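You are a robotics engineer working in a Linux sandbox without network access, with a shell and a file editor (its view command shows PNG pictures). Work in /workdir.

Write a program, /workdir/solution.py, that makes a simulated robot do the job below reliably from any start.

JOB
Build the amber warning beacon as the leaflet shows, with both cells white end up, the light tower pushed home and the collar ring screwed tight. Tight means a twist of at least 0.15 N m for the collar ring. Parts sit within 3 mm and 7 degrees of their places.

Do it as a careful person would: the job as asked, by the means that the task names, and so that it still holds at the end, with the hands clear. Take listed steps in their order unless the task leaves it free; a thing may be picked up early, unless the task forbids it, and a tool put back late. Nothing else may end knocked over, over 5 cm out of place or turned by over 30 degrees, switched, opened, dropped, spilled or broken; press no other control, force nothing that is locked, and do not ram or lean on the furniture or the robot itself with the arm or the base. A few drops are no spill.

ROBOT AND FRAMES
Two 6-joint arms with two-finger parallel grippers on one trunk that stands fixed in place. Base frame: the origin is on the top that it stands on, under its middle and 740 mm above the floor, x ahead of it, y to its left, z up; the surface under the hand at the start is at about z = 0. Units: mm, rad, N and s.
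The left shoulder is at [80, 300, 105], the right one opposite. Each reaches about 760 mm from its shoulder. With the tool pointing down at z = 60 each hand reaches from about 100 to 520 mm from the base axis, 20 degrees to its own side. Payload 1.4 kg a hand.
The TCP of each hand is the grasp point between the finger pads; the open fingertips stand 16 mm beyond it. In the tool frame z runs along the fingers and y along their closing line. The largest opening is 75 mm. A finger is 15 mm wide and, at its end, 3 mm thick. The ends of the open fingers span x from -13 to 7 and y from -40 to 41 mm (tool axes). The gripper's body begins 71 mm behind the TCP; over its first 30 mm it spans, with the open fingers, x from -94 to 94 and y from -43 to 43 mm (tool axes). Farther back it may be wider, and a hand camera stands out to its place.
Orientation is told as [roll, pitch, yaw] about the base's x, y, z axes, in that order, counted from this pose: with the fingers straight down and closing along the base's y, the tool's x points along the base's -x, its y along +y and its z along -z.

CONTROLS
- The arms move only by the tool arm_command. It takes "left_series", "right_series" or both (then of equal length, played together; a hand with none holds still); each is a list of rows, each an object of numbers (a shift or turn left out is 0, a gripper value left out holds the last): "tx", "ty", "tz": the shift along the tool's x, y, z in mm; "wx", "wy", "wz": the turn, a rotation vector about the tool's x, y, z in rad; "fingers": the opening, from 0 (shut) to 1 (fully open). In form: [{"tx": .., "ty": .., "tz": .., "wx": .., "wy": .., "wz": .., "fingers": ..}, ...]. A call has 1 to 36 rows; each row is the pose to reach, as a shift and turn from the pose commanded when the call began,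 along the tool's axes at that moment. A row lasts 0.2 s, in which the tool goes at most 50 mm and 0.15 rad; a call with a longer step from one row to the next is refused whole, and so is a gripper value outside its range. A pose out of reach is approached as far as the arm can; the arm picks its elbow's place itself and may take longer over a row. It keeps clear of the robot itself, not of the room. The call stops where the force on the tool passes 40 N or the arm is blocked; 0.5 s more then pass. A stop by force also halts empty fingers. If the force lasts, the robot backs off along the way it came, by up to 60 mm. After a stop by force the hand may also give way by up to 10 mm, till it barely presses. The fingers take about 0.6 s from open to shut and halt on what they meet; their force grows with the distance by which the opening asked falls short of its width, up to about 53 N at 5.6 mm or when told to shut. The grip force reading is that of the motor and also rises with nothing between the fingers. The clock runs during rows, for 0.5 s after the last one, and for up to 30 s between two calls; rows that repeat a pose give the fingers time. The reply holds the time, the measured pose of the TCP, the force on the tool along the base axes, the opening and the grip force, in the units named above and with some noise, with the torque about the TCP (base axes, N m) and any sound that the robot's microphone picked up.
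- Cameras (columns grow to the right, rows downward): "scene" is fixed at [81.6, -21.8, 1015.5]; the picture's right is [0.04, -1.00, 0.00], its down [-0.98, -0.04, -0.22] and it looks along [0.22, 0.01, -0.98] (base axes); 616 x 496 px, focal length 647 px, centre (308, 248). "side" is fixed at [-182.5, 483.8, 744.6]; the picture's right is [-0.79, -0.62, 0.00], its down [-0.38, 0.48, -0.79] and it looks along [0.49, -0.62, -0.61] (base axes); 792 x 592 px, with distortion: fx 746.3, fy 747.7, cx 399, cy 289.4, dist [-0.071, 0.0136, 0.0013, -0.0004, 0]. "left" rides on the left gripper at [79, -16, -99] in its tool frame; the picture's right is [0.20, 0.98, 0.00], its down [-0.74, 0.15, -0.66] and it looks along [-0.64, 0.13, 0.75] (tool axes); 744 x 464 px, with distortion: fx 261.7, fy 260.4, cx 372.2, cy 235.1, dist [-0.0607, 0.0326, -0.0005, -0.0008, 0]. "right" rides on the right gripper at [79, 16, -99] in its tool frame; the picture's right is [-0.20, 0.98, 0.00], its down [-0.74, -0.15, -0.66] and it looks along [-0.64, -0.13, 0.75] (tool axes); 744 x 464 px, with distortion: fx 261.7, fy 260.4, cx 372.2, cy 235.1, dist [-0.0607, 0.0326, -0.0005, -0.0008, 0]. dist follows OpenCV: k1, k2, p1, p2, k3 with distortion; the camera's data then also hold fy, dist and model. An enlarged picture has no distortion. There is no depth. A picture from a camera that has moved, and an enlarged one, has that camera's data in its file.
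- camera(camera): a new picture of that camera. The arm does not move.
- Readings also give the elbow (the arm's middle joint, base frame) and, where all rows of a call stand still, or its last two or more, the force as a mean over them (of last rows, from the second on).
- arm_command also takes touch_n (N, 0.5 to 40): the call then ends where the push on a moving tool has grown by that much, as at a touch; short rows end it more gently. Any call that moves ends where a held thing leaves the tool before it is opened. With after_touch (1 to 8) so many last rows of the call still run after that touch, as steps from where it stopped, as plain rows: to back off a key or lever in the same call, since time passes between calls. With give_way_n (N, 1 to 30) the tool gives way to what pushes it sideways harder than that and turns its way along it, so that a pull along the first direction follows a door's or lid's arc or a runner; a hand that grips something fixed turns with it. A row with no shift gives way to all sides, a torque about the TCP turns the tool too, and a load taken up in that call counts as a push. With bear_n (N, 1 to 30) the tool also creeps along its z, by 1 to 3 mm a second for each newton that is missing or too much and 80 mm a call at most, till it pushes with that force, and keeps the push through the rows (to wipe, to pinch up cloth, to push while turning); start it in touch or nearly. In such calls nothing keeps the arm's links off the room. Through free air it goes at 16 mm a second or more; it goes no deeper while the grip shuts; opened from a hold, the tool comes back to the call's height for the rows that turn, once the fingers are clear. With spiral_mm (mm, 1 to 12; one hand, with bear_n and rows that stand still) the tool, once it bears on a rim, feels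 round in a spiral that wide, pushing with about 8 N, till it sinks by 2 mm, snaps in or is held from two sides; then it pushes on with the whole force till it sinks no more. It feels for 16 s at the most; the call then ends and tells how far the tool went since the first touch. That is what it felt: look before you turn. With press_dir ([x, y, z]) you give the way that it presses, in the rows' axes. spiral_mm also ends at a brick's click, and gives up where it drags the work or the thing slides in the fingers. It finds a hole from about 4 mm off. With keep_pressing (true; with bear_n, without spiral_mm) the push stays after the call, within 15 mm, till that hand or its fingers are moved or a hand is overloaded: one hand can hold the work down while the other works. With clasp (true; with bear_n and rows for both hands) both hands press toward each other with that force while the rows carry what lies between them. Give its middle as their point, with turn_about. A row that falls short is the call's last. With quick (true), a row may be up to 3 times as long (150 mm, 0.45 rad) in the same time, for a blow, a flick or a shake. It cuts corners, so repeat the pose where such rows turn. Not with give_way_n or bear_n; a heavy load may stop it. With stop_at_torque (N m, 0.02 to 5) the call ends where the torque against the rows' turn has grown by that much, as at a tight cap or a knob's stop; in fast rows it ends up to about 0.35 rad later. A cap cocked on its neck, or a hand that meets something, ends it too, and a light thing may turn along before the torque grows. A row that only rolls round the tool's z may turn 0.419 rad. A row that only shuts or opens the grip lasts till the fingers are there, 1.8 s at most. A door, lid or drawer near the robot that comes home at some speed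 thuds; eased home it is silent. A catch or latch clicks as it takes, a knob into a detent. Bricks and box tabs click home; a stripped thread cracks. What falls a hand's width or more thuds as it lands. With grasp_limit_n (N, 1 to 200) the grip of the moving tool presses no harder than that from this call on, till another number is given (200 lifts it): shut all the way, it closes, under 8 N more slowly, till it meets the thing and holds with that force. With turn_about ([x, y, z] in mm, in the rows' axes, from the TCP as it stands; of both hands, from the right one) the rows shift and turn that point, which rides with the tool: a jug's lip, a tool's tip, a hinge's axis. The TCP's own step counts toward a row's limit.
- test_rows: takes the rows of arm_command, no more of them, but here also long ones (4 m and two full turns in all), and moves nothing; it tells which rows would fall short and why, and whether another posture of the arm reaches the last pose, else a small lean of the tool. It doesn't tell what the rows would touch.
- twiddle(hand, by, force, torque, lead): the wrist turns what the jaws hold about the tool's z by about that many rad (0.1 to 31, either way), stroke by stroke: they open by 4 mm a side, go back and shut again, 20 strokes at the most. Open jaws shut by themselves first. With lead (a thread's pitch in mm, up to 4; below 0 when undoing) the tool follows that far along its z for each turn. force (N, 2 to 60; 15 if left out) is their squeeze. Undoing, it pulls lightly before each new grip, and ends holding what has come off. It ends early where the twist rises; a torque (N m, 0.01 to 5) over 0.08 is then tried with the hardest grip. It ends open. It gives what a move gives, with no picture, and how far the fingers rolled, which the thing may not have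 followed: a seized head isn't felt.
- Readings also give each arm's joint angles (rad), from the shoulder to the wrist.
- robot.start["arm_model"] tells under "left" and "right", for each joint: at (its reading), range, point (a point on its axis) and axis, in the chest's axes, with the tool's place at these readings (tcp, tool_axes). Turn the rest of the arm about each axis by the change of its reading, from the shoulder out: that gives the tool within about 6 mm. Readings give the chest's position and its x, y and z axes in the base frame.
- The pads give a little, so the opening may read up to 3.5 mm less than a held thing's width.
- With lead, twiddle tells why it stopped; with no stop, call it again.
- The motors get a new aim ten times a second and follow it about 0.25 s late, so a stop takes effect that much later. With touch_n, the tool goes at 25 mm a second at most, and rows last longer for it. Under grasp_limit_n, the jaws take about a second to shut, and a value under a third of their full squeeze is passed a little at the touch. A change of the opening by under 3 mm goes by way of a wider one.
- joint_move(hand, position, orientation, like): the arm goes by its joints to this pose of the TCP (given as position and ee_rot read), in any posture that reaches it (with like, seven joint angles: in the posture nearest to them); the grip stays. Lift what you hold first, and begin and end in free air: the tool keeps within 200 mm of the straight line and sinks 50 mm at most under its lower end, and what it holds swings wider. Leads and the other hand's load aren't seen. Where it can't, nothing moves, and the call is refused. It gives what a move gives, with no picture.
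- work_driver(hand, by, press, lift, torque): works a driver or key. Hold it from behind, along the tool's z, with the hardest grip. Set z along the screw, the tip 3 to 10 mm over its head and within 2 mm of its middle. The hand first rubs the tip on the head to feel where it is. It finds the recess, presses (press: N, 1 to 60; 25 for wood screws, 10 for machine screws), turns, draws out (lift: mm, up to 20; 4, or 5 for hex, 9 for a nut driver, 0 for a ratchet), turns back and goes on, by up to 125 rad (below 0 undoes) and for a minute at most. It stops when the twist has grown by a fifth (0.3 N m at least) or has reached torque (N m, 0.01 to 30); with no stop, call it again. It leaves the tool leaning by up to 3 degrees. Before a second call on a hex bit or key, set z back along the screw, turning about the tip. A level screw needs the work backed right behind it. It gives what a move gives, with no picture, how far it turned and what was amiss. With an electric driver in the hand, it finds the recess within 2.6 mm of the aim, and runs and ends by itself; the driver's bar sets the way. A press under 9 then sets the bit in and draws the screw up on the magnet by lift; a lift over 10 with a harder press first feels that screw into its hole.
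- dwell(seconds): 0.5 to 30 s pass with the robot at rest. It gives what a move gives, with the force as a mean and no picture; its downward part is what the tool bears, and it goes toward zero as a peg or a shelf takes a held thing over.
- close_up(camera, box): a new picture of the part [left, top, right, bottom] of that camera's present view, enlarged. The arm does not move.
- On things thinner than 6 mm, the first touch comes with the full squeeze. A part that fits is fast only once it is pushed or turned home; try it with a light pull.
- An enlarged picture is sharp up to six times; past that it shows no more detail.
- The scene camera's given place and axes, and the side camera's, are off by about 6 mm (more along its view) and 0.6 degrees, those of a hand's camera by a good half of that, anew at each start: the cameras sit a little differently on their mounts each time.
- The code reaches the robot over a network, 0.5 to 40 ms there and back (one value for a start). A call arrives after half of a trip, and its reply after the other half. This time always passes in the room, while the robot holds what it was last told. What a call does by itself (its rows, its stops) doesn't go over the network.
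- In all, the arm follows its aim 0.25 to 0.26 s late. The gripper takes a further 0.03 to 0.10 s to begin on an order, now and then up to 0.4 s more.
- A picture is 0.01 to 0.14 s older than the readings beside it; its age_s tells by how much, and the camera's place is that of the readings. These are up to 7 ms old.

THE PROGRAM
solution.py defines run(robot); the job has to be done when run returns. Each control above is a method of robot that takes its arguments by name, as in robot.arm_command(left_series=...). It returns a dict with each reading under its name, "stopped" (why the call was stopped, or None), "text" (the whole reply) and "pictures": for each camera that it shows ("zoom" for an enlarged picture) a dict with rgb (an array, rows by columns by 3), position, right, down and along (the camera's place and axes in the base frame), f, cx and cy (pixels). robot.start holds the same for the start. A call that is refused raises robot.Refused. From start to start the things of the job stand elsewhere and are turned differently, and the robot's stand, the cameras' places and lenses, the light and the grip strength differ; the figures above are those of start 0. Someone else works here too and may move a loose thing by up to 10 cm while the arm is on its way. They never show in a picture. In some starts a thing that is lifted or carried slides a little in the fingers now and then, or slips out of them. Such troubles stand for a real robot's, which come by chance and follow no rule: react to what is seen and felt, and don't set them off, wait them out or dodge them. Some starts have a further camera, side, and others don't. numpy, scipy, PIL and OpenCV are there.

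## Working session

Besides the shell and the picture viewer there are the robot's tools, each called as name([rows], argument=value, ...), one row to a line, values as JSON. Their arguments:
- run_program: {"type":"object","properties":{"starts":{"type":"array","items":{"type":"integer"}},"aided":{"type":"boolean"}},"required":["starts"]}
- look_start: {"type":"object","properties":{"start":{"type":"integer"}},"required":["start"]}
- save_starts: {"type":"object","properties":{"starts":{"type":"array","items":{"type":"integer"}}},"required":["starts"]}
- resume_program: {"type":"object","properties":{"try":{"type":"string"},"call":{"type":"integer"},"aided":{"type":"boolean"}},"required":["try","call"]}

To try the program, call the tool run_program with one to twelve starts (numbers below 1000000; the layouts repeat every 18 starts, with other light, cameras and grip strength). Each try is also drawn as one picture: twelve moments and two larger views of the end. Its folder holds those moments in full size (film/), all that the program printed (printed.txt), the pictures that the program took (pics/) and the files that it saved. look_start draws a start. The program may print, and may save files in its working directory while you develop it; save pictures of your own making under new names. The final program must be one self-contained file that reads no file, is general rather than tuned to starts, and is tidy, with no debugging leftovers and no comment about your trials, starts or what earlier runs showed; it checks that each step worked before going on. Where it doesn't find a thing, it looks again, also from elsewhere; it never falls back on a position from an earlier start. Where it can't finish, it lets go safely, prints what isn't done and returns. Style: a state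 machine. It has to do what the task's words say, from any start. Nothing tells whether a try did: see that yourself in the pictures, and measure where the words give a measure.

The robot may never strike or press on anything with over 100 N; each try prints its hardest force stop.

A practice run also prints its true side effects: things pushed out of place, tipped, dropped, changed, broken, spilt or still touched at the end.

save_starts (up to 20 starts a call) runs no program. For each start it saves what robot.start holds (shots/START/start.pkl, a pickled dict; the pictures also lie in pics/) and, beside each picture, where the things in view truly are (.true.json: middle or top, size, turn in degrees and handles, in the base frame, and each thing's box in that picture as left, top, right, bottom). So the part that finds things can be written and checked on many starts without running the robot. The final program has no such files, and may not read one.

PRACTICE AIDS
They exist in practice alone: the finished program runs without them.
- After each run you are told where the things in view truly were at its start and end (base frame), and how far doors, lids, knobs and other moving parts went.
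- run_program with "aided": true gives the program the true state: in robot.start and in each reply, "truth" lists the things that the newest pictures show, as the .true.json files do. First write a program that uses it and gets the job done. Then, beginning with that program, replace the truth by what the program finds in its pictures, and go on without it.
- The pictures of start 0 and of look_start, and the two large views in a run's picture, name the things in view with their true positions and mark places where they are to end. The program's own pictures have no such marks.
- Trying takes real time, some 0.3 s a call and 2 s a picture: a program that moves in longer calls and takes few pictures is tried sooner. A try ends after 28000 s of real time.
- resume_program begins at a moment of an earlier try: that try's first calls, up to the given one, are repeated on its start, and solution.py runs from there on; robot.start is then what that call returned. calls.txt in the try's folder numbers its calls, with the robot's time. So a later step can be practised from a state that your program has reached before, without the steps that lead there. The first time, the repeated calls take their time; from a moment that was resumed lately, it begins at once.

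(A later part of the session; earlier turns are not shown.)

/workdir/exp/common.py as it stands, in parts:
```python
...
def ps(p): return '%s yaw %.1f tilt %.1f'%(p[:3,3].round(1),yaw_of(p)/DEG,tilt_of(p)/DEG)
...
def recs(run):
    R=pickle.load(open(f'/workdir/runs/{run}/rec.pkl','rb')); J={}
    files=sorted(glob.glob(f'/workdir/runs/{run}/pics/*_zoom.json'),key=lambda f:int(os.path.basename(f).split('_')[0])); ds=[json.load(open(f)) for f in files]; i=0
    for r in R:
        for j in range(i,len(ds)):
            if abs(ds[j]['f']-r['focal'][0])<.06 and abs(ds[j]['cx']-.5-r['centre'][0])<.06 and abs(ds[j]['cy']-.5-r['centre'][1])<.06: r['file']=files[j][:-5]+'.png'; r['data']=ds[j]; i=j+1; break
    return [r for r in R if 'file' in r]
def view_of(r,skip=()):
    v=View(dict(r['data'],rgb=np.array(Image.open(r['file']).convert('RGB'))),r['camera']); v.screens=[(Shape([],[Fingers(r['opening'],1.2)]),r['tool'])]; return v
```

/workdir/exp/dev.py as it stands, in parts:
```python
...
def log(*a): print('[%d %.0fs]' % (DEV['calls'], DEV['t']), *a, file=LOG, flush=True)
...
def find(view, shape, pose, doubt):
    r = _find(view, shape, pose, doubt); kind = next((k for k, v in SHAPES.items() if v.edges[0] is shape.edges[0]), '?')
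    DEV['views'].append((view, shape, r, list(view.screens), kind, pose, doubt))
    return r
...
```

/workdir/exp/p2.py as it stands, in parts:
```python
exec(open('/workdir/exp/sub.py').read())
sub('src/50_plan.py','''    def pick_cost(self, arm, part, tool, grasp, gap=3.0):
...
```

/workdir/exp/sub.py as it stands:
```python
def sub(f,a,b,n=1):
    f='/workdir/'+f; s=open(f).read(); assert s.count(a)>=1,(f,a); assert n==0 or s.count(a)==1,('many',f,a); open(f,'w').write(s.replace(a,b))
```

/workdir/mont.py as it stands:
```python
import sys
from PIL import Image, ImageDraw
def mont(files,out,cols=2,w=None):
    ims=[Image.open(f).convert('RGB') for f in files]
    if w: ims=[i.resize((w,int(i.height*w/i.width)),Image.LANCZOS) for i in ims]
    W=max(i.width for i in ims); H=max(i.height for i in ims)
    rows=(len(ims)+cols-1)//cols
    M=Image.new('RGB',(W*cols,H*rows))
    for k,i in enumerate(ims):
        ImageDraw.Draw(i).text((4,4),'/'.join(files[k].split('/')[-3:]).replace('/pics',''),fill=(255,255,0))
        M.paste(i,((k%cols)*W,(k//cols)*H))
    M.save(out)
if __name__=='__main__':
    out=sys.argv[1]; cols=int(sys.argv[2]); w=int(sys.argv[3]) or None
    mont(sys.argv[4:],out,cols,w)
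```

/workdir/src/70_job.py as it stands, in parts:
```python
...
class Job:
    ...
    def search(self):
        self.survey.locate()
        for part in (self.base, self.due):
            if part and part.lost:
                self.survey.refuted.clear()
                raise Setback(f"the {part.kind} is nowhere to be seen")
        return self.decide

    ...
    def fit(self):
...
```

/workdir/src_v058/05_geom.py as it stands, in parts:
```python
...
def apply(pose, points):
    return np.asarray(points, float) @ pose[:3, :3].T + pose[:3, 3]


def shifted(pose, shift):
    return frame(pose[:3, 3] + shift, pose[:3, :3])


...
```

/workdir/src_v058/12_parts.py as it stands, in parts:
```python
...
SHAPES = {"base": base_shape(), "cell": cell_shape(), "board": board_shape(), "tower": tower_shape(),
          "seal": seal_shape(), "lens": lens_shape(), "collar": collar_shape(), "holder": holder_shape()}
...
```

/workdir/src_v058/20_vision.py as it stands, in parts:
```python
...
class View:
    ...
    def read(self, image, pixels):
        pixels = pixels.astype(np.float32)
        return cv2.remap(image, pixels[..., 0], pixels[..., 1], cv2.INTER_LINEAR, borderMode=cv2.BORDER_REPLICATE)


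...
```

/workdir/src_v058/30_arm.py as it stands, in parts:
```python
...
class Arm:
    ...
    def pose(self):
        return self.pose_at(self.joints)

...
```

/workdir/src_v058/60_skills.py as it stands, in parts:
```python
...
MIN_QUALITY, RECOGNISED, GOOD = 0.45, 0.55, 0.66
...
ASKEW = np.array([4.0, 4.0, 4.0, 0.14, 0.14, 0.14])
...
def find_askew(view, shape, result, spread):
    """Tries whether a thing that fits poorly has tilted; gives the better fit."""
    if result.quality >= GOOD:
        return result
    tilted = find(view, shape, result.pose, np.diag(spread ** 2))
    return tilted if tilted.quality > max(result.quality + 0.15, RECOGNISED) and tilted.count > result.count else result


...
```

```bash
cd /workdir; D=runs/058_start189/my; ls $D | sed -n '/^2[2-4]/p' | tr '\n' ' '; python mont.py pics/m1.png 3 450 $(ls $D/2[3-4]*seal*.jpg | tail -8) $D/250_seal.jpg $D/252_seal.jpg $D/257_seal.jpg $D/264_seal.jpg; awk -F'[][ ]' '$2>=205 && $2<=243' runs/058_start189/log.txt | cut -c1-170 | tail -32
```

```text
221_base_tower.jpg 223_seal.jpg 226_seal.jpg 228_seal.jpg 243_seal.jpg 245_seal.jpg 246_seal.jpg 248_seal.jpg [221 295s] unseating => ('right', [1.83, 0.0], 'skew 0', 0.0, '[357.7  48.5  25. ] yaw -0.2 tilt 0.0') cpu 1.2
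[221 295s] UNSEAT right seal  
[222 301s]    arm r 15  F [-1.4, -2.7, -2.1] T [0.07, 0.02, -0.02] w 63.8 0.0  
[223 301s] look seal q 0.99 n 143 moved [ 1.56 -2.24 -0.19] [-0.6 -0.1 -0. ] sd [1.6 1.7 1.5] -> [279.6  53.   24.8] yaw -0.2 tilt 0.6
[224 302s]    arm r 1  F [-0.2, 0.4, -0.6] T [0.08, 0.01, -0.06] w 63.8 0.1  
[225 303s]    arm r 2  F [-0.3, 0.5, 0.4] T [-0.06, 0.06, 0.01] w 63.8 0.1  
[226 303s] look seal q 0.98 n 171 moved [-0.44 -0.13  0.04] [-0.1 -0.   0. ] sd [1.5 1.5 1.5] -> [278.4  54.2  25. ] yaw -1.0 tilt 0.2
[227 304s]    arm r 3  F [1.1, 1.1, 0.7] T [-0.02, -0.01, 0.0] w 63.8 0.1  
[228 304s] look seal q 0.92 n 144 moved [ 0.41 -0.51  0.09] [-0.2 -0.   0. ] sd [1.5 1.5 1.5] -> [279.1  53.7  25. ] yaw -1.0 tilt 0.3
[229 306s]    arm r 2  F [0.1, 0.4, 0.0] T [-0.04, 0.01, -0.01] w 53.8 0.1  
[230 307s]    arm r 1  F [0.2, -0.2, -0.1] T [-0.02, -0.01, 0.02] w 49.4 3.8  
[231 307s]    arm r 1  F [0.6, -0.4, 0.5] T [0.05, -0.01, 0.01] w 49.4 2.9  
[232 308s]    arm r 1  F [0.1, 0.2, -0.7] T [0.0, 0.0, -0.01] w 49.4 3.3  
[233 309s]    arm r 2  F [-0.2, 0.2, -0.5] T [0.03, -0.02, -0.02] w 54.4 0.0  
[234 314s]    arm r 1  F [-0.2, -0.1, -0.2] T [0.01, -0.04, 0.01] w 49.6 1.1  
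[235 315s]    arm r 1  F [0.7, -0.5, -0.2] T [0.02, -0.01, 0.01] w 49.6 0.9  
[236 316s]    arm r 1  F [0.4, 0.5, 0.1] T [-0.02, -0.01, 0.01] w 49.6 1.1  
[237 317s]    arm r 1  F [0.0, -0.2, 0.2] T [0.02, -0.01, 0.0] w 49.6 0.3  
[238 318s]    arm r 4  F [-2.2, -2.0, -0.5] T [0.01, -0.06, -0.02] w 49.6 0.1  
[239 319s]    arm r 3  F [2.0, 3.5, 0.8] T [0.0, -0.03, 0.01] w 49.4 0.1  
[240 321s]    arm r 2  F [-1.4, -0.3, -0.4] T [-0.04, 0.01, 0.01] w 61.3 0.0  
[241 321s]    arm r 1 {'grasp_limit_n': 200} F [-1.3, -0.9, -0.5] T [-0.01, 0.0, 0.03] w 61.3 0.1  
[242 322s]    arm r 1  F [-1.6, -2.7, -0.6] T [0.01, -0.02, 0.01] w 61.3 0.1  
[243 322s] look seal q 0.15 n 19 moved [21.44 22.7  -0.19] [-0.  -0.1  0. ] sd [12.3 12.1  1.5] -> [379.1  71.2  24.8] yaw 0.0 tilt 0.1
[243 322s] look seal q 0.00 n 0 moved [0. 0. 0.] [0. 0. 0.] sd [12.3 12.1  1.5] -> [357.7  48.5   0. ] yaw 0.0 tilt 0.0
[243 322s] look seal q 0.20 n 24 moved [25.25 33.11 -0.21] [-0.  -0.1 -0. ] sd [12.3 12.1  1.5] -> [382.9  81.6  15.8] yaw -0.0 tilt 0.1
[243 322s] look seal q 0.67 n 40 moved [-1.95  4.82 -9.04] [ 19.8 -37.8   0.3] sd [6. 6. 7.] -> [377.1  76.   15.8] yaw 0.3 tilt 42.8
[243 322s] STATE 243 fetch
[243 322s] == FETCH seal
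[243 322s] DIRECT seal
[243 322s] direct => (np.float64(2.07), ('right', [1, 0], 'skew 0', 22, False)) cpu 1.5
[243 322s] PICK right seal 
```

View /workdir/pics/m1.png

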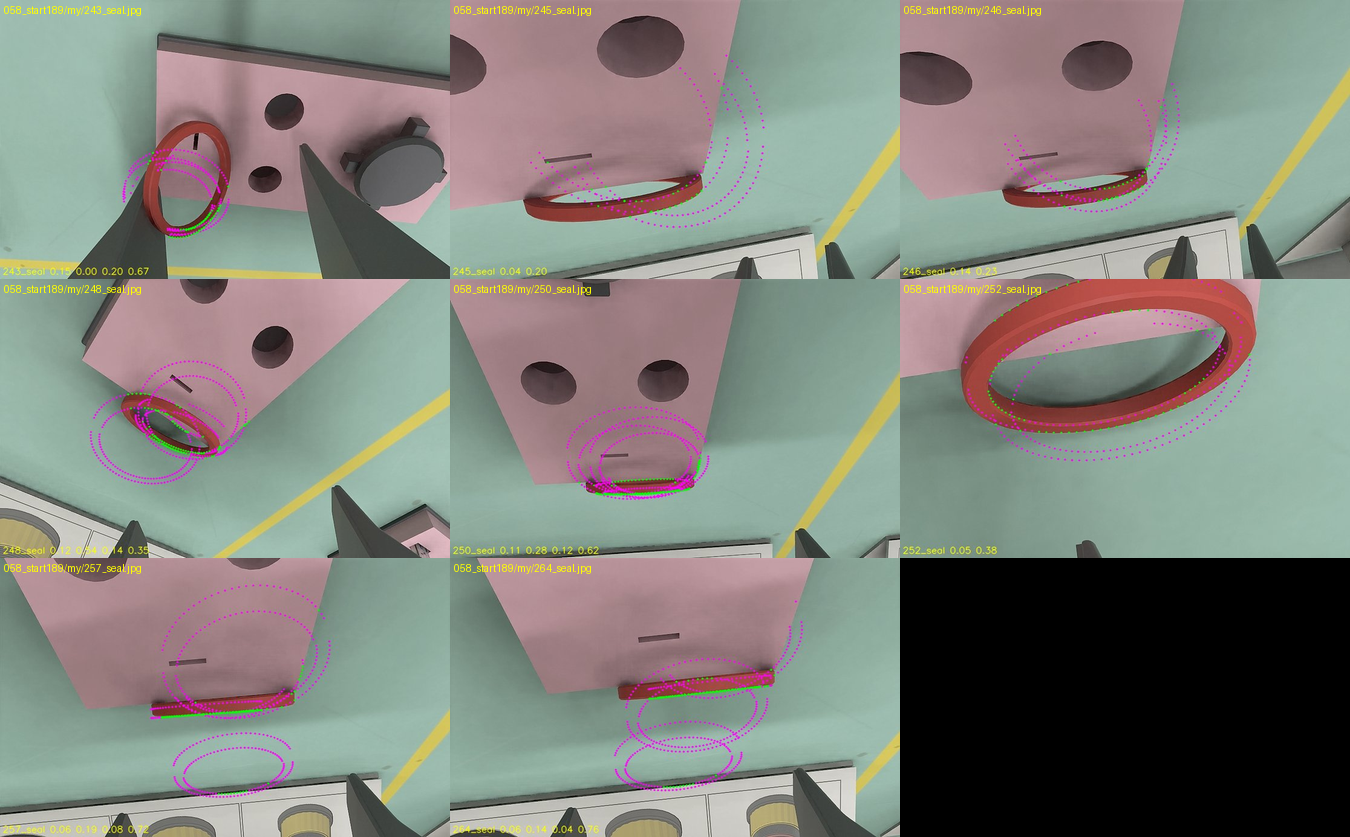

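```bash
cd /workdir && cat src/20_vision.py | sed -n '95,178p'; awk -F'[][ ]' '$2>=264 && $2<=287' runs/058_start189/log.txt | grep 'look' | cut -c1-170
```

```text
    slopes *= [0.2, 0.8, 1, 1, 1, 1, 0.8, 0.2]
    fine = (slopes * np.arange(-3.5, 4)).sum(1) / np.maximum(slopes.sum(1), 1e-6)
    strength = np.where(merit[rows, best] > 0, rise[rows, best], 0) * view.holds(trace.pixels)
    return offsets[best] + fine, strength


class Fit:
    """A fitted pose, the share of edge points that were met, and the pose's information matrix."""

    def __init__(self, pose, quality=0.0, count=0, information=None):
        self.pose, self.quality, self.count = pose, quality, count
        self.information = np.zeros((6, 6)) if information is None else information


def fit(view, shape, pose, spread, reach=2.0):
    """Draws a shape's edges onto those of the picture. `spread` tells how well the pose is known: six
    deviations (shift and turn, base axes) or their covariance; `reach` is the first search range in mm."""
    spread = np.asarray(spread, float)
    prior = np.diag(1 / spread ** 2) if spread.ndim == 1 else np.linalg.inv(spread)
    if not shape.period:
        prior[3:, 3:] += 1e6 * np.outer(pose[:3, 2], pose[:3, 2])
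    scale, start, chosen = view.scale(pose[:3, 3]), pose, None
    ranges = np.geomspace(max(reach * scale, 2.5), max(0.3 * scale, 2.0), 7)
    for turn, span in enumerate(ranges):
        trace = Trace(view, shape, pose, None if turn in (0, 3) else chosen)
        chosen = trace.chosen
        if len(chosen) < 8:
            return Fit(start)
        gaps, strength = find_edges(view, trace, span)
        arms = trace.points - pose[:3, 3]
        moves = [np.broadcast_to(axis, arms.shape) for axis in np.eye(3)] + [np.cross(axis, arms) for axis in np.eye(3)]
        jacobian = np.stack([((view.project(trace.points + 1e-3 * move) - trace.pixels) * trace.normals).sum(1) / 1e-3
                             for move in moves], 1)
        trust = np.clip((strength - 0.05) / 0.25, 0, 1)
        twist, drift = np.zeros(6), twist_to(start, pose)
        for width in np.geomspace(span, max(span / 4, 0.9), 5):
            weights = trust / (1 + ((gaps - jacobian @ twist) / width) ** 2) ** 2 / (2 * width) ** 2
            information = (jacobian.T * weights) @ jacobian
            twist = np.linalg.solve(information + prior, (jacobian.T * weights) @ gaps - prior @ drift)
        pose = nudged(pose, twist)
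    met = (np.abs(gaps - jacobian @ twist) < max(0.22 * scale, 1.2)) & (strength > 0.12)
    shown = view.holds(trace.pixels)
    return Fit(pose, met.sum() / max(shown.sum(), 0.5 * len(shown), 24), int(met.sum()), information)


def search(view, shape, pose, radius, grain=1.5):
    """Slides a shape over the picture, by up to `radius` mm on the level; gives the best few (score, pose)."""
    trace = Trace(view, shape, pose)
    if len(trace.chosen) < 8:
        return [(-1.0, pose)]
    centre = trace.points.mean(0)
    scale = view.scale(centre)
    gap = max(grain * scale * 0.8, 1.0)
    steps = np.arange(-np.ceil(radius / grain), np.ceil(radius / grain) + 1) * grain
    shifts = np.array([(x, y, 0) for x in steps for y in steps if np.hypot(x, y) <= radius + 1e-6])
    slides = view.project(centre + shifts) - view.project(centre)
    some = slice(None, None, max(1, len(trace.chosen) // 110))
    pixels, normals = trace.pixels[some] + slides[:, None], gap * trace.normals[some]
    contrast = view.read(view.logs, pixels + normals) - view.read(view.logs, pixels - normals)
    scores = (np.tanh((contrast * CUE_WEIGHTS[trace.cues[some]]).sum(-1) / 0.5) * view.holds(pixels)).mean(1)
    peaks = []
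    while len(peaks) < 3 and scores.max() > -1:
        best = shifts[scores.argmax()]
        peaks.append((float(scores.max()), shifted(pose, best)))
        scores[np.linalg.norm(shifts - best, axis=1) < 2.1 * grain] = -1
    return peaks


def find(view, shape, pose, doubt):
    """Searches for a shape as far from `pose` as the covariance `doubt` allows, and fits it."""
    radius = 3 * np.sqrt(max(doubt[0, 0], doubt[1, 1]))
    period = 2 * np.pi if quarters_of(pose) == 1 else shape.period
    counts = np.minimum([2, 2, 3] * np.sqrt(np.diag(doubt)[3:]), [0.5, 0.5, period / 2]) // TURN_STEP
    rolls, pitches, yaws = (np.arange(-count, count + 1) * TURN_STEP for count in counts)
    turns = {*itertools.product(rolls, pitches, [0.0]), *itertools.product([0.0], [0.0], yaws)}
    deeper = 0.08 * (pose[:3, 3] - view.eye)
    depths = 2 * np.sqrt(doubt[2, 2]) // norm(deeper)
    guesses = [nudged(pose, np.r_[k * deeper, turn]) for turn in sorted(turns) for k in np.arange(-depths, depths + 1)]
    found = [peak for guess in guesses for peak in search(view, shape, guess, radius, np.clip(radius / 10, 0.8, 2.5))]
    guesses = [guess for _, guess in sorted(found, key=first, reverse=True)[:1 + int(min(radius / 4, 4))]] + [pose]
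    guesses = [fit(view, shape, guess, doubt, np.clip(radius / 5, 1.5, 3)).pose for guess in guesses]
    return max((fit(view, shape, guess, doubt, 1.0) for guess in guesses), key=lambda result: result.quality * result.count)


[264 367s] look seal q 0.06 n 11 moved [-1.59 -1.62 -0.03] [-0.  0. -0.] sd [12.5 12.4  1.6] -> [423.8  47.9  25. ] yaw -0.9 tilt 0.0
[264 367s] look seal q 0.14 n 13 moved [-29.03  19.64  -0.11] [-0.  0. -0.] sd [12.5 12.4  1.6] -> [396.3  69.2  -0.1] yaw -0.9 tilt 0.0
[264 367s] look seal q 0.04 n 7 moved [-18.68   7.28   0.04] [ 0. -0.  0.] sd [12.5 12.4  1.6] -> [406.7  56.8  16. ] yaw -0.9 tilt 0.0
[264 367s] look seal q 0.76 n 131 moved [24.83 -5.16 -4.09] [ 3.6 35.1  3. ] sd [6. 6. 7.] -> [421.2  64.   -4.2] yaw 2.2 tilt 35.3
[268 382s] look seal q 0.72 n 108 moved [-31.71 -20.71  22.72] [-2.5  0.6  1.8] sd [13.  12.7 10.3] -> [389.5  43.3  18.5] yaw 3.2 tilt 35.8
[271 388s] look seal q 0.82 n 141 moved [-0.91 -1.85  2.09] [ 0.2  0.4 -0.1] sd [4.  3.6 3.2] -> [416.5  60.8   0.6] yaw 1.8 tilt 35.7
[274 391s] look seal q 0.82 n 142 moved [-0.71  1.41 -0.2 ] [-0.4  0.3  0.3] sd [2.  1.7 1.9] -> [416.6  64.2  -1.5] yaw 2.2 tilt 35.5
[276 394s] look seal q 0.78 n 135 moved [-0.76  0.1  -1.43] [-0.1  0.1  0.1] sd [1.8 1.6 1.8] -> [416.3  62.8  -2.6] yaw 1.0 tilt 35.5
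[279 397s] look seal q 0.81 n 127 moved [-2.02 -0.32 -0.52] [-0.1  0.1  0.1] sd [1.7 1.6 1.6] -> [414.8  62.5  -1.7] yaw 1.9 tilt 35.5
[282 399s] look seal q 0.88 n 134 moved [-1.7  -1.61 -0.4 ] [ 0.   0.1 -0. ] sd [1.5 1.5 1.5] -> [414.7  61.3  -1.4] yaw 2.3 tilt 35.5
[287 404s] look seal q 0.87 n 113 moved [-2.12 -0.02  1.48] [ 0.6  0.1 -0.4] sd [2.5 0.8 2.5] -> [414.8  64.1  25.8] yaw 2.0 tilt 35.6
```

```bash
cd /workdir && cat > exp/o5.py <<'E'
exec(open('/workdir/exp/common.py').read())
R={r['name']:r for r in recs('058_start189')}
S=SHAPES['seal']
for n in ('243_seal','248_seal','250_seal','255_seal','257_seal','262_seal','264_seal'):
    r=R[n]; v=view_of(r); f=r['fits'][-1]; pose=f['pose']
    out=[]
    for k in range(2):
        sunk=apply(pose,S.cloud)[:,2].min(); sight=pose[:3,3]-v.eye
        g=shifted(pose,-min(sunk,0)*sight/sight[2])
        res=find(v,S,g,np.diag((ASKEW*[1,1,0.25,1,1,1])**2)); pose=res.pose
        out.append('%.2f/%d %s'%(res.quality,res.count,ps(pose)))
    print(n,'%.2f'%f['quality'],ps(f['pose']),'->',*out,sep='\n    ')
E
OMP_NUM_THREADS=1 python exp/o5.py; cat src/35_calib.py
```

```text
243_seal
    0.67
    [377.1  76.   15.8] yaw 0.3 tilt 42.8
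    ->
    0.37/53 [373.3  74.4  17.1] yaw 6.2 tilt 46.1
    0.40/61 [372.6  75.3  18. ] yaw -3.9 tilt 46.9
248_seal
    0.35
    [398.   65.6   4.4] yaw -2.4 tilt 29.7
    ->
    0.89/154 [394.3  56.9  13.1] yaw -3.7 tilt 37.0
    0.80/140 [393.4  56.1  14.5] yaw -10.8 tilt 36.9
250_seal
    0.62
    [415.6  58.2   2.3] yaw -0.2 tilt 27.8
    ->
    0.59/102 [401.1  58.5  11.4] yaw -0.2 tilt 28.5
    0.57/100 [400.3  58.2  11.8] yaw -0.2 tilt 28.6
255_seal
    0.31
    [398.7  66.8   1.9] yaw -0.7 tilt 30.7
    ->
    0.77/134 [393.4  57.   14.5] yaw -0.7 tilt 37.5
    0.78/135 [393.1  56.2  15.6] yaw -0.6 tilt 36.9
257_seal
    0.72
    [424.4  49.6  -5.9] yaw -0.9 tilt 34.0
    ->
    0.59/102 [395.4  52.5  13.4] yaw -0.8 tilt 33.0
    0.67/116 [396.1  59.1  13.3] yaw -0.7 tilt 32.8
262_seal
    0.32
    [402.2  76.   -5.4] yaw -1.0 tilt 33.3
    ->
    0.79/136 [392.3  57.   14.5] yaw -1.7 tilt 36.8
    0.78/135 [392.2  56.9  14.7] yaw -1.7 tilt 36.8
264_seal
    0.76
    [421.2  64.   -4.2] yaw 2.2 tilt 35.3
    ->
    0.68/119 [394.4  60.1  14.2] yaw 2.1 tilt 34.6
    0.70/121 [393.7  55.4  14.4] yaw 2.1 tilt 34.6
# ---------------------------------------------------------------- calibration

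POSE_NOISE = np.r_[[0.7] * 3, [0.25 * DEG] * 3]
UNKNOWN = np.r_[[40.0] * 3, [0.5] * 3]


def fit_noise(result, eye):
    """The covariance of a fitted pose. Its distance from the eye hangs on the exact size of its outline."""
    depth = np.r_[0.004 * (result.pose[:3, 3] - eye), 0, 0, 0]
    return 4 * np.linalg.inv(result.information + np.diag(UNKNOWN ** -2.0)) + np.outer(depth, depth)


class Landmark:
    """A thing for as long as it stays put: its best pose, and the first guess with its deviations."""

    def __init__(self, pose, spread):
        self.pose, self.guess, self.spread = pose, pose, np.asarray(spread, float)


class Calibration:
    """Finds the errors of both arms and the poses of landmarks from all that the hand cameras have seen."""

    def __init__(self, arms):
        self.arms, self.sightings, self.landmarks = arms, [], []
        self.covariance = None
        self.solve()

    def add(self, arm, landmark, result):
        if landmark not in self.landmarks:
            self.landmarks.append(landmark)
        pose = arm.pose
        lever = np.eye(6)
        lever[:3, 3:] = -cross_matrix(result.pose[:3, 3] - pose[:3, 3])
        noise = fit_noise(result, arm.camera[:3, 3]) + (lever * POSE_NOISE ** 2) @ lever.T
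        self.sightings.append((arm, arm.joints, inverse(arm.camera) @ result.pose, np.linalg.inv(noise), landmark))
        self.solve()

    def columns(self, item):
        if item in self.arms:
            return 18 * self.arms.index(item) + np.arange(18)
        return 18 * len(self.arms) + 6 * self.landmarks.index(item) + np.arange(6)

    def solve(self):
        for turn in range(4 if len(self.sightings) < 12 else 2):
            size = 18 * len(self.arms) + 6 * len(self.landmarks)
            normal, gradient = np.zeros((size, size)), np.zeros(size)

            def weigh(columns, jacobian, residual, weight):
                normal[np.ix_(columns, columns)] += jacobian.T @ weight @ jacobian
                gradient[columns] += jacobian.T @ weight @ residual

            for arm in self.arms:
                weigh(self.columns(arm), np.eye(18), arm.errors, np.diag(ARM_ERRORS ** -2.0))
                tip = arm.pose_at(arm.home)[:3, 3]
                weigh(self.columns(arm), arm.error_jacobian(arm.home, tip)[:3], tip - arm.chain(arm.home)[0][:3, 3],
                      np.eye(3) / 7.0 ** 2)
            for mark in self.landmarks:
                weigh(self.columns(mark), np.eye(6), twist_to(mark.guess, mark.pose), np.diag(mark.spread ** -2.0))
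            for index, (arm, q, seen, weight, mark) in enumerate(self.sightings):
                pose = arm.pose_at(q) @ arm.mount @ seen
                residual = twist_to(mark.pose, pose)
                fresh = turn == 0 and index == len(self.sightings) - 1
                trust = 1.0 if fresh else 1 / (1 + residual @ weight @ residual / 16)
                weigh(np.r_[self.columns(arm), self.columns(mark)],
                      np.hstack([arm.error_jacobian(q, pose[:3, 3]), -np.eye(6)]), residual, trust * weight)
            self.covariance = np.linalg.inv(normal)
            step = -self.covariance @ gradient
            for arm in self.arms:
                arm.errors = arm.errors + step[self.columns(arm)]
            for mark in self.landmarks:
                mark.pose = nudged(mark.pose, step[self.columns(mark)])

    def doubt(self, arm, landmark):
        """The covariance of a landmark's pose as this arm's camera will see it now."""
        jacobian, columns = arm.error_jacobian(arm.joints, landmark.pose[:3, 3]), self.columns(arm)
        own = np.diag(4 * POSE_NOISE ** 2)
        if landmark in self.landmarks:
            jacobian, columns = np.hstack([jacobian, -np.eye(6)]), np.r_[columns, self.columns(landmark)]
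        else:
            own = own + np.diag(landmark.spread ** 2)
        return jacobian @ self.covariance[np.ix_(columns, columns)] @ jacobian.T + own
```

```bash
cd /workdir && sed -i 's/ASKEW\*\[1,1,0.25,1,1,1\]/ASKEW/; s/for k in range(2)/for k in range(1)/' exp/o5.py && OMP_NUM_THREADS=1 python exp/o5.py | grep / 
```

```text
    0.39/57 [372.7  71.8  19.5] yaw 5.6 tilt 47.6
    0.80/139 [393.5  56.2  14.5] yaw -3.3 tilt 36.9
    0.60/104 [400.8  55.9  11.4] yaw -0.3 tilt 28.6
    0.78/135 [393.1  56.2  15.6] yaw -0.6 tilt 36.9
    0.65/112 [397.3  54.1  12.2] yaw -0.8 tilt 32.8
    0.79/138 [392.2  56.9  14.7] yaw 5.2 tilt 36.8
    0.68/119 [394.2  60.1  14.4] yaw 2.1 tilt 34.6
```

```bash
cd /workdir && cat > exp/p3.py <<'E'
exec(open('/workdir/exp/sub.py').read())
sub('src/60_skills.py','''    """Tries whether a thing that fits poorly has tilted; gives the better fit."""
    if result.quality >= GOOD:
        return result
    tilted = find(view, shape, result.pose, np.diag(spread ** 2))
''','''    """Tries whether a thing that fits poorly has tilted; gives the better fit. One that reaches into the table is
    too far from the eye, and is drawn nearer."""
    if result.quality >= GOOD:
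        return result
    tilted = find(view, shape, result.pose, np.diag(spread ** 2))
    sunk, sight = apply(tilted.pose, shape.cloud)[:, 2].min(), tilted.pose[:3, 3] - view.eye
    if sunk < -3:
        tilted = find(view, shape, shifted(tilted.pose, -sunk * sight / sight[2]), np.diag(ASKEW ** 2))
''')
E
python exp/p3.py; awk -F'[][ ]' '$2>=95 && $2<=175' runs/058_start185/log.txt | grep -v 'look\|STATE' | cut -c1-150 | head -130
```

```text
[95 189s]   off cell away -0.79 side 1.28 h 25.23 [0.  0.2 0.2]
[96 191s]    arm r 2  F [-0.1, 0.3, -0.6] T [0.02, 0.02, 0.02] w 14.4 16.7  
[96 191s] ENTER right cell
[96 191s] ALIGN right cell 18 0.45 
[97 191s]   off cell away -0.24 side -0.22 h 19.03 [-0.1  0.1 -0.5]
[98 193s]    arm r 7  F [-0.9, 0.2, 1.8] T [-0.04, 0.03, 0.01] w 14.4 16.3  
[99 193s]   off cell away 0.86 side -0.79 h 14.18 [-0.1 -0.2 -0.4]
[100 195s]    arm r 2  F [-0.1, -0.1, 0.1] T [0.01, 0.0, 0.0] w 14.4 16.9  
[100 195s] ALIGN right cell 18 0.45 
[101 195s]   off cell away -0.13 side -1.12 h 17.13 [-0.1  0.1 -0.4]
[102 197s]    arm r 1  F [-1.6, 0.1, -1.1] T [-0.05, 0.04, -0.03] w 14.4 16.5  
[103 197s]   off cell away -0.06 side -1.09 h 17.24 [-0.1  0.1 -0.4]
[104 198s]    arm r 1  F [0.7, 0.2, 0.4] T [0.0, 0.03, 0.02] w 14.4 15.8  
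[105 198s]   off cell away 1.11 side -1.23 h 17.40 [-0.2  0.   0. ]
[106 200s]    arm r 1  F [-0.4, -0.3, -0.5] T [0.0, 0.03, -0.02] w 14.4 16.4  
[107 200s]   off cell away 0.81 side -0.03 h 17.72 [ 0.2 -0.   0. ]
[108 202s]    arm r 6  F [0.9, -0.3, 3.9] T [-0.01, 0.01, -0.03] w 14.4 16.3  
[109 202s]   off cell away 3.62 side 0.44 h 14.81 [ 0.2 -0.6 -0. ]
[110 204s]    arm r 2  F [0.4, -0.4, -0.2] T [0.02, 0.03, -0.02] w 14.4 16.7  
[110 204s] ALIGN right cell 18 0.45 
[111 204s]   off cell away 2.99 side 0.87 h 16.54 [ 0.3 -0.3  0.2]
[112 206s]    arm r 1  F [-0.2, 0.0, -0.9] T [0.02, -0.01, 0.02] w 14.4 16.3  
[113 206s]   off cell away 3.01 side 0.38 h 17.67 [ 0.1 -0.6  0.1]
[114 207s]    arm r 1  F [-0.6, 0.2, -1.1] T [0.03, -0.04, 0.05] w 14.4 16.8  
[115 207s]   off cell away -0.18 side 0.49 h 17.92 [-0.3  0.1  0.3]
[116 208s]    arm r 1  F [0.6, -0.7, 0.2] T [-0.02, 0.02, -0.02] w 14.4 16.5  
[117 208s]   off cell away 0.56 side 0.85 h 18.81 [-0.2 -0.  -0.1]
[118 210s]    arm r 1  F [-0.3, 0.6, -0.4] T [0.01, 0.03, -0.04] w 14.4 16.8  
[119 210s]   off cell away 0.64 side 0.50 h 19.01 [-0.1 -0.1 -0.2]
[120 213s]    arm r 7  F [-1.6, 0.8, 1.1] T [-0.02, -0.01, 0.0] w 14.4 16.1  
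[121 213s]   off cell away 1.76 side -0.09 h 14.73 [ 0.1 -0.5 -0.2]
[122 214s]    arm r 2  F [-1.4, -0.4, -0.5] T [0.0, 0.0, -0.02] w 14.4 16.7  
[122 214s] ALIGN right cell 18 0.45 
[123 214s]   off cell away 1.57 side 0.24 h 16.92 [ 0.4 -0.4 -0.2]
[124 216s]    arm r 1  F [-1.2, -0.6, -1.3] T [-0.04, 0.01, 0.03] w 14.4 15.8  
[125 216s]   off cell away -0.13 side -0.32 h 17.97 [ 0.3  0.  -0. ]
[126 217s]    arm r 1  F [0.2, 0.2, -0.7] T [0.01, 0.0, -0.01] w 14.4 16.1  
[127 217s]   off cell away -0.15 side -0.26 h 18.02 [ 0.3 -0.  -0.1]
[128 219s]    arm r 1  F [-0.1, -0.2, -0.6] T [-0.01, -0.01, 0.01] w 14.4 16.0  
[129 219s]   off cell away 0.03 side -0.84 h 18.27 [-0.2 -0.1  0.1]
[130 220s]    arm r 1  F [0.1, -0.7, -0.1] T [0.02, 0.01, 0.02] w 14.4 16.3  
[131 220s]   off cell away -0.47 side 0.07 h 18.67 [-0.3 -0.1  0.2]
[132 223s]    arm r 7  F [-0.7, -0.5, 3.3] T [0.01, 0.07, 0.01] w 14.4 16.8  
[133 223s]   off cell away 0.49 side 1.63 h 14.82 [ 0.2 -0.2  0.1]
[134 225s]    arm r 2  F [-0.7, 0.1, -1.0] T [0.02, -0.02, 0.0] w 14.4 16.6  
[134 225s] ALIGN right cell 18 0.45 
[135 225s]   off cell away -1.31 side 1.30 h 16.33 [0.1 0.3 0.3]
[136 227s]    arm r 1  F [-0.6, 0.9, -0.5] T [-0.01, 0.01, -0.01] w 14.4 16.8  
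[137 227s]   off cell away 1.48 side 1.27 h 19.58 [ 0.1 -0.3  0.1]
[138 228s]    arm r 1  F [-0.9, 0.0, 1.1] T [0.0, 0.05, -0.02] w 14.4 16.4  
[139 228s]   off cell away 1.93 side 0.53 h 19.51 [ 0.1 -0.3 -0.2]
[140 230s]    arm r 1  F [-0.5, 0.6, 0.4] T [-0.03, 0.0, -0.02] w 14.4 16.5  
[141 230s]   off cell away 2.02 side -0.32 h 19.46 [ 0.1 -0.3 -0.4]
[142 233s]    arm r 7  F [-1.8, -0.4, 2.6] T [-0.04, 0.05, -0.01] w 14.4 16.7  
[143 233s]   off cell away 3.47 side -1.28 h 14.85 [ 0.  -0.2  0.3]
[144 235s]    arm r 2  F [0.3, 0.8, -0.8] T [0.0, -0.02, -0.01] w 14.4 15.9  
[144 235s] ALIGN right cell 18 0.45 
[145 235s]   off cell away 3.01 side -1.41 h 16.80 [-0.   0.1  0.2]
[146 236s]    arm r 2  F [0.7, 0.1, -0.7] T [0.01, -0.03, 0.01] w 14.4 16.1  
[147 236s]   off cell away 1.40 side -1.15 h 20.15 [ 0.1 -0.3  0.2]
[148 238s]    arm r 1  F [0.6, -0.8, 1.3] T [0.0, 0.05, -0.01] w 14.4 16.6  
[149 238s]   off cell away -1.46 side -0.42 h 18.25 [ 0.1 -0.1  0.3]
[150 240s]    arm r 6  F [-0.5, -0.8, 2.8] T [0.02, 0.02, 0.01] w 14.4 16.0  
[151 240s]   off cell away -1.79 side 0.22 h 14.78 [-0.1 -0.1 -0.2]
[152 242s]    arm r 2  F [-0.8, 0.2, -0.2] T [0.0, 0.0, 0.0] w 14.4 16.9  
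[152 242s] !! SETBACK fit the cell does not go in | enter:2118 < g:2606 < insert:2097 < g:2606
[152 242s] == RECOVER cell
[153 243s]    arm r 3  F [0.2, 0.3, -1.3] T [-0.02, -0.02, -0.01] w 14.4 16.8  
[153 243s] == FIT cell
[153 243s] INSERT right cell 3
[154 246s]    arm r 10  F [0.3, -0.5, 0.3] T [0.0, 0.02, -0.03] w 14.4 16.5  
[154 246s] ALIGN right cell 26 1.5
[155 246s]   off cell away 0.02 side 0.58 h 29.95 [-0.2 -0.2 -0.2]
[156 248s]    arm r 1  F [-0.1, 0.1, -0.7] T [-0.01, 0.01, -0.01] w 14.4 15.8  
[157 248s]   off cell away -0.34 side -0.33 h 27.17 [-0.3 -0.4 -0.1]
[158 250s]    arm r 2  F [0.2, 0.1, 0.5] T [-0.01, 0.0, 0.0] w 14.4 16.0  
[158 250s] ENTER right cell
[158 250s] ALIGN right cell 18 0.45 
[159 250s]   off cell away 0.14 side -0.27 h 19.01 [-0.3  0.1  0.3]
[160 252s]    arm r 7  F [1.2, 0.6, 0.4] T [-0.03, 0.01, -0.02] w 14.4 16.6  
[161 252s]   off cell away 0.87 side -0.21 h 8.68 [ 0.6 -0.6  0.2]
[162 254s]    arm r 3  F [0.0, 0.5, -0.3] T [0.01, 0.0, 0.0] w 14.4 16.0  
[163 256s]    arm r 2  F [-0.6, 0.2, -0.4] T [0.01, 0.03, 0.03] w 19.2 0.0  
[164 256s]    arm r 1 {'grasp_limit_n': 200} F [0.4, 1.4, -0.1] T [0.04, -0.01, -0.02] w 19.2 0.0  
[165 257s]    arm r 3  F [0.1, 0.4, -0.9] T [0.02, -0.02, 0.01] w 19.2 0.0  
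[165 257s] == CHECK cell
[165 257s] INSPECT base cell
[166 260s]    arm r 8  F [1.9, -0.7, 1.0] T [0.02, 0.02, 0.02] w 74.9 0.0  
[167 260s] == FETCH cell
[167 260s] DIRECT cell
[167 260s] direct => (np.float64(1.6), ('right', 0, 'skew 0', 7, False)) cpu 1.3
[167 260s] PICK right cell 
[168 264s]    arm r 9  F [0.7, 0.7, 1.1] T [-0.06, -0.01, -0.02] w 30.7 0.1  
[170 265s]    arm r 1  F [0.0, 0.6, -0.3] T [0.01, 0.01, -0.02] w 30.7 0.1  
[171 266s]    arm r 2  F [0.2, 0.7, -0.5] T [0.02, 0.04, 0.0] w 30.7 0.0  
[173 267s]    arm r 2  F [0.7, 1.1, 0.6] T [-0.01, -0.02, 0.04] w 30.7 0.1  
[174 268s]    arm r 1  F [1.5, 0.4, 1.0] T [-0.01, 0.05, 0.03] w 30.7 0.1  
[175 269s]    arm r 1  F [-0.8, 0.9, -0.6] T [0.0, 0.03, 0.02] w 30.7 0.0  
```

```bash
cd /workdir && cat > exp/o6.py <<'E'
import glob,re,numpy as np,collections
rows=collections.defaultdict(list)
for d in sorted(glob.glob('runs/04[236]_start*')+glob.glob('runs/058_start*')):
    L=open(d+'/log.txt').read().split('\n'); kind=None
    for i,l in enumerate(L):
        m=re.search(r'ENTER \w+ (\w+)',l)
        if m: kind=m.group(1); seq=[]; rows[kind].append((d[5:],seq)); prev=None; continue
        if '== ' in l: kind=None
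        if kind:
            m=re.search(r'off \w+ away (\S+) side (\S+) h (\S+)',l)
            if m:
                o=tuple(map(float,m.groups()))
                if prev and rowsn>=4 and prev[2]>o[2]+1: seq.append((prev,o))
                prev=o
            m=re.search(r'arm [rl] (\d+) ',l)
            if m: rowsn=int(m.group(1))
for kind,R in rows.items():
    print(kind,len(R),'attempt counts',sorted(collections.Counter(len(s) for _,s in R).items()))
    if kind in('cell','board'):
        for d,s in R:
            if len(s)>1: print('  ',d,' | '.join('%.1f,%.1f>%.1f,%.1f,h%.1f'%(p[0],p[1],*o) for p,o in s))
E
python exp/o6.py | cut -c1-230
```

```text
cell 86 attempt counts [(1, 71), (2, 6), (3, 3), (4, 2), (5, 2), (6, 2)]
   042_start155 -0.1,-0.7>-0.7,1.0,h14.6 | -0.2,-0.3>-0.3,0.2,h12.8
   042_start160 0.1,0.3>0.2,0.2,h15.5 | 0.3,0.1>-0.2,-0.1,h14.7 | 0.4,0.2>0.3,-0.1,h14.5 | 0.0,-0.2>-0.2,1.3,h16.6 | -0.1,-0.2>-0.1,0.3,h13.7 | -0.5,0.1>-0.3,-0.0,h10.9
   043_start154 -0.6,0.5>2.1,-0.8,h15.7 | -0.2,0.2>0.4,-0.3,h15.0 | 0.1,0.1>0.1,-0.2,h10.9
   043_start156 0.2,0.4>0.6,-0.3,h15.4 | -1.7,0.5>-0.1,-0.0,h15.3 | -0.1,-0.4>2.3,-1.2,h15.7 | -2.0,-0.1>-2.0,-0.2,h11.5
   043_start157 0.1,0.6>1.2,0.7,h15.7 | -0.7,0.1>-1.2,0.1,h11.0
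   043_start161 0.0,-0.1>3.6,0.4,h15.5 | -1.6,-0.5>-0.8,0.2,h11.1
   046_start174 -0.2,0.3>0.6,0.2,h14.4 | 0.3,0.0>2.0,-0.3,h14.9 | 1.3,-0.0>-0.4,-0.1,h11.1
   046_start178 -0.5,-0.0>1.2,0.8,h15.1 | -0.1,0.1>-0.1,0.2,h10.4
   046_start179 -0.4,0.2>1.5,-0.2,h15.4 | -0.6,0.5>-0.1,-0.1,h13.0 | 2.2,0.5>4.8,-0.6,h15.6 | -1.5,0.0>-0.9,0.1,h10.7
   046_start180 -0.6,-0.3>2.3,0.6,h16.1 | -1.3,-0.2>-1.6,-0.2,h11.5
   058_start183 -0.1,-0.5>1.3,-0.3,h15.7 | -0.8,-0.3>-1.1,0.2,h13.2 | 2.0,0.5>3.2,0.6,h15.8 | -1.6,-0.0>-3.3,-0.4,h15.9 | 0.8,0.4>-0.5,-0.2,h11.9
   058_start184 -0.5,-0.4>1.7,-0.2,h15.4 | -0.8,0.3>1.1,0.3,h15.3 | 0.3,0.4>-0.8,0.3,h11.8
   058_start185 -0.2,-0.2>0.9,-0.8,h14.2 | 0.8,-0.0>3.6,0.4,h14.8 | 0.6,0.5>1.8,-0.1,h14.7 | -0.5,0.1>0.5,1.6,h14.8 | 2.0,-0.3>3.5,-1.3,h14.8 | -1.5,-0.4>-1.8,0.2,h14.8
   058_start189 -0.1,-0.3>1.1,0.1,h15.2 | -0.1,-0.5>-1.1,-0.3,h12.4
   058_start191 -0.4,-0.2>-0.9,1.9,h17.7 | -0.2,-0.1>0.1,1.1,h17.6 | -1.4,0.5>-1.7,1.2,h18.1 | 1.0,0.1>1.3,1.2,h17.9 | -2.1,-0.2>-3.9,1.6,h17.7
board 42 attempt counts [(1, 41), (3, 1)]
   043_start166 0.1,0.6>1.7,-2.0,h7.9 | 0.4,-0.2>0.1,0.4,h6.6 | 1.1,-0.3>0.8,0.3,h6.2
lens 37 attempt counts [(1, 34), (2, 2), (4, 1)]
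collar 37 attempt counts [(1, 32), (2, 5)]
tower 11 attempt counts [(0, 11)]
```

```bash
cd /workdir && awk -F'[][ ]' '$2>=140 && $2<=262' runs/058_start191/log.txt | grep -v 'look\|STATE\|ALIGN' | cut -c1-140 | awk 'NR<22 || NR>85' | head -75; ls runs/058_start191/my | sed -n '/^1[5-9]/p' | tr '\n' ' '
```

```text
[141 244s]    arm l 1  F [-0.9, 3.1, -0.3] T [0.01, 0.02, 0.0] w 37.1 0.0  
[142 245s]    arm l 1  F [-0.8, 0.4, -0.9] T [0.03, -0.01, -0.01] w 37.1 0.1  
[143 246s]    arm l 2  F [-1.2, 0.7, -0.4] T [0.03, 0.03, 0.02] w 37.1 0.1  
[145 247s]    arm l 2  F [0.8, -0.8, 2.4] T [0.03, -0.01, 0.01] w 37.1 0.1  
[147 249s]    arm l 2  F [-0.6, -0.6, 0.9] T [0.01, 0.02, 0.01] w 25.2 0.0  
[148 250s]    arm l 1 {'grasp_limit_n': 20} F [0.6, -0.7, 1.0] T [0.03, 0.06, -0.02] w 14.3 16.8  
[149 252s]    arm l 4  F [-0.1, 0.2, -1.2] T [-0.05, 0.01, -0.02] w 14.3 16.3  
[150 252s] == FIT cell
[150 252s] INSERT left cell 3
[151 257s]    arm l 24  F [-0.4, 0.1, 0.7] T [0.04, 0.01, 0.02] w 14.3 16.5  
[152 257s]   off cell away -6.16 side 1.03 h 28.80 [-0.5 -1.6 -0.8]
[153 259s]    arm l 2  F [-1.4, -0.1, 0.0] T [-0.01, -0.02, -0.01] w 14.3 16.0  
[154 259s]   off cell away -3.60 side 1.34 h 23.55 [ 0.1 -0.6 -0.1]
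[155 261s]    arm l 1  F [0.7, 0.3, 0.3] T [0.02, -0.03, 0.0] w 14.3 15.7  
[156 261s]   off cell away -1.48 side 1.17 h 24.70 [-0.4  0.4 -0.2]
[157 262s]    arm l 1  F [1.5, -0.1, -0.3] T [0.0, 0.01, -0.02] w 14.3 16.7  
[158 262s]   off cell away 0.70 side -0.85 h 25.69 [-0.3  0.4 -0.5]
[159 264s]    arm l 2  F [0.2, -0.2, 0.4] T [0.0, -0.01, -0.02] w 14.3 15.7  
[159 264s] ENTER left cell
[160 264s]   off cell away 0.80 side 0.37 h 20.67 [-0.3 -0.   0.3]
[161 266s]    arm l 1  F [-1.3, 1.0, 0.4] T [-0.01, -0.01, -0.02] w 14.3 16.7  
[222 321s] INSERT left cell 3
[223 323s]    arm l 7  F [0.5, -0.3, 0.2] T [-0.02, -0.01, 0.03] w 14.3 16.0  
[224 323s]   off cell away -3.53 side 3.06 h 31.84 [-0.7 -0.9  0.6]
[225 325s]    arm l 2  F [0.6, 0.5, 0.3] T [0.01, -0.04, -0.03] w 14.3 15.8  
[226 325s]   off cell away -1.41 side 0.58 h 28.12 [-0.3  0.   0.2]
[227 326s]    arm l 1  F [0.9, -0.4, -0.6] T [0.0, 0.04, 0.01] w 14.3 15.7  
[228 326s]   off cell away -1.15 side -0.37 h 26.99 [ 0.  -0.   0.1]
[229 328s]    arm l 2  F [0.8, -0.5, 0.5] T [0.02, -0.04, 0.02] w 14.3 16.0  
[229 328s] ENTER left cell
[230 328s]   off cell away 0.51 side 0.08 h 18.51 [-0.  -0.2 -0.2]
[231 330s]    arm l 1  F [-0.5, 0.0, -0.2] T [0.01, -0.01, 0.02] w 14.3 16.1  
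[232 330s]   off cell away 0.72 side 0.06 h 18.50 [-0.2  0.2 -0.2]
[233 331s]    arm l 1  F [0.5, 0.1, -0.2] T [-0.01, 0.0, -0.02] w 14.3 16.1  
[234 331s]   off cell away 0.76 side -0.09 h 17.95 [-0.1  0.1 -0.1]
[235 333s]    arm l 1  F [-0.6, 0.9, -0.2] T [-0.02, -0.04, -0.04] w 14.3 16.7  
[236 333s]   off cell away 0.56 side -0.33 h 17.36 [ 0.1 -0.1 -0.2]
[237 334s]    arm l 1  F [-0.4, -0.6, 0.2] T [-0.04, -0.03, -0.01] w 14.3 16.3  
[238 334s]   off cell away 0.58 side -0.38 h 17.36 [ 0.1 -0.  -0.1]
[239 337s]    arm l 6  F [-1.1, 1.7, 0.5] T [0.0, -0.01, 0.0] w 14.3 16.1  
[240 337s]   off cell away 0.44 side 0.01 h 11.83 [-0.   0.4 -0. ]
[241 339s]    arm l 5  F [0.8, 2.0, 0.5] T [-0.02, -0.01, 0.0] w 14.3 15.7  
[242 340s]    arm l 2  F [-0.4, 0.4, 0.4] T [0.01, 0.0, 0.01] w 18.4 0.1  
[243 341s]    arm l 1 {'grasp_limit_n': 200} F [0.3, 0.6, 1.0] T [0.01, -0.01, 0.0] w 18.4 0.1  
[244 342s]    arm l 5  F [1.4, -1.1, -0.6] T [-0.04, 0.01, -0.01] w 18.4 0.0  
[244 342s] == CHECK cell
[244 342s] INSPECT base cell
[245 347s]    arm l 20  F [0.4, -0.2, 0.3] T [0.0, 0.01, -0.01] w 18.4 0.0  
[246 351s]    arm r 14  F [-0.9, -0.3, -0.2] T [0.02, -0.05, -0.02] w 75.1 0.0  
[247 351s] == FETCH board
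[247 351s] DIRECT board
[247 351s] direct => (np.float64(0.33), ('right', [1, 0], 'skew 0', 0, False)) cpu 0.7
[247 351s] PICK right board 
[248 355s]    arm r 12  F [0.7, -0.4, 0.9] T [-0.07, -0.03, -0.02] w 33.3 0.0  
[250 356s]    arm r 1  F [0.4, 1.6, 0.5] T [-0.02, -0.01, 0.02] w 33.3 0.1  
[251 357s]    arm r 2  F [0.1, 0.2, -0.1] T [0.0, 0.04, -0.01] w 33.3 0.1  
[253 359s]    arm r 2  F [0.1, 1.5, 1.1] T [-0.02, -0.04, 0.0] w 33.3 0.1  
[254 360s]    arm r 1  F [0.1, 0.2, -0.3] T [0.0, 0.01, -0.02] w 33.3 0.1  
[255 360s]    arm r 1  F [0.0, 0.4, -0.2] T [-0.03, -0.02, -0.03] w 33.3 0.1  
[256 361s]    arm r 1  F [0.6, -0.7, -0.4] T [-0.03, -0.02, 0.02] w 33.3 0.0  
[257 362s]    arm r 1  F [0.7, -0.4, -0.4] T [0.0, 0.01, 0.01] w 33.3 0.1  
[259 364s]    arm r 2  F [-0.3, -0.5, 0.0] T [0.02, -0.01, -0.01] w 21.4 0.1  
[260 365s]    arm r 1 {'grasp_limit_n': 20} F [0.0, -0.8, 0.1] T [-0.03, -0.02, -0.02] w 16.7 17.5  
[261 366s]    arm r 3  F [0.3, 0.6, -1.0] T [0.01, 0.02, 0.0] w 16.7 17.9  
[262 366s] == FIT board
[262 366s] INSERT right board 0
150_cell.jpg 152_base_cell.jpg 154_base_cell.jpg 156_base_cell.jpg 158_base_cell.jpg 160_base_cell.jpg 162_base_cell.jpg 164_base_cell.jpg 166_base_cell.jpg 168_base_cell.jpg 170_base_cell.jpg 172_base_cell.jpg 174_base_cell.jpg 176_base_cell.jpg 178_base_cell.jpg 180_base_cell.jpg 182_base_cell.jpg 184_base_cell.jpg 186_base_cell.jpg 188_base_cell.jpg 190_base_cell.jpg 192_base_cell.jpg 194_base_cell.jpg 196_base_cell.jpg 198_base_cell.jpg 
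```

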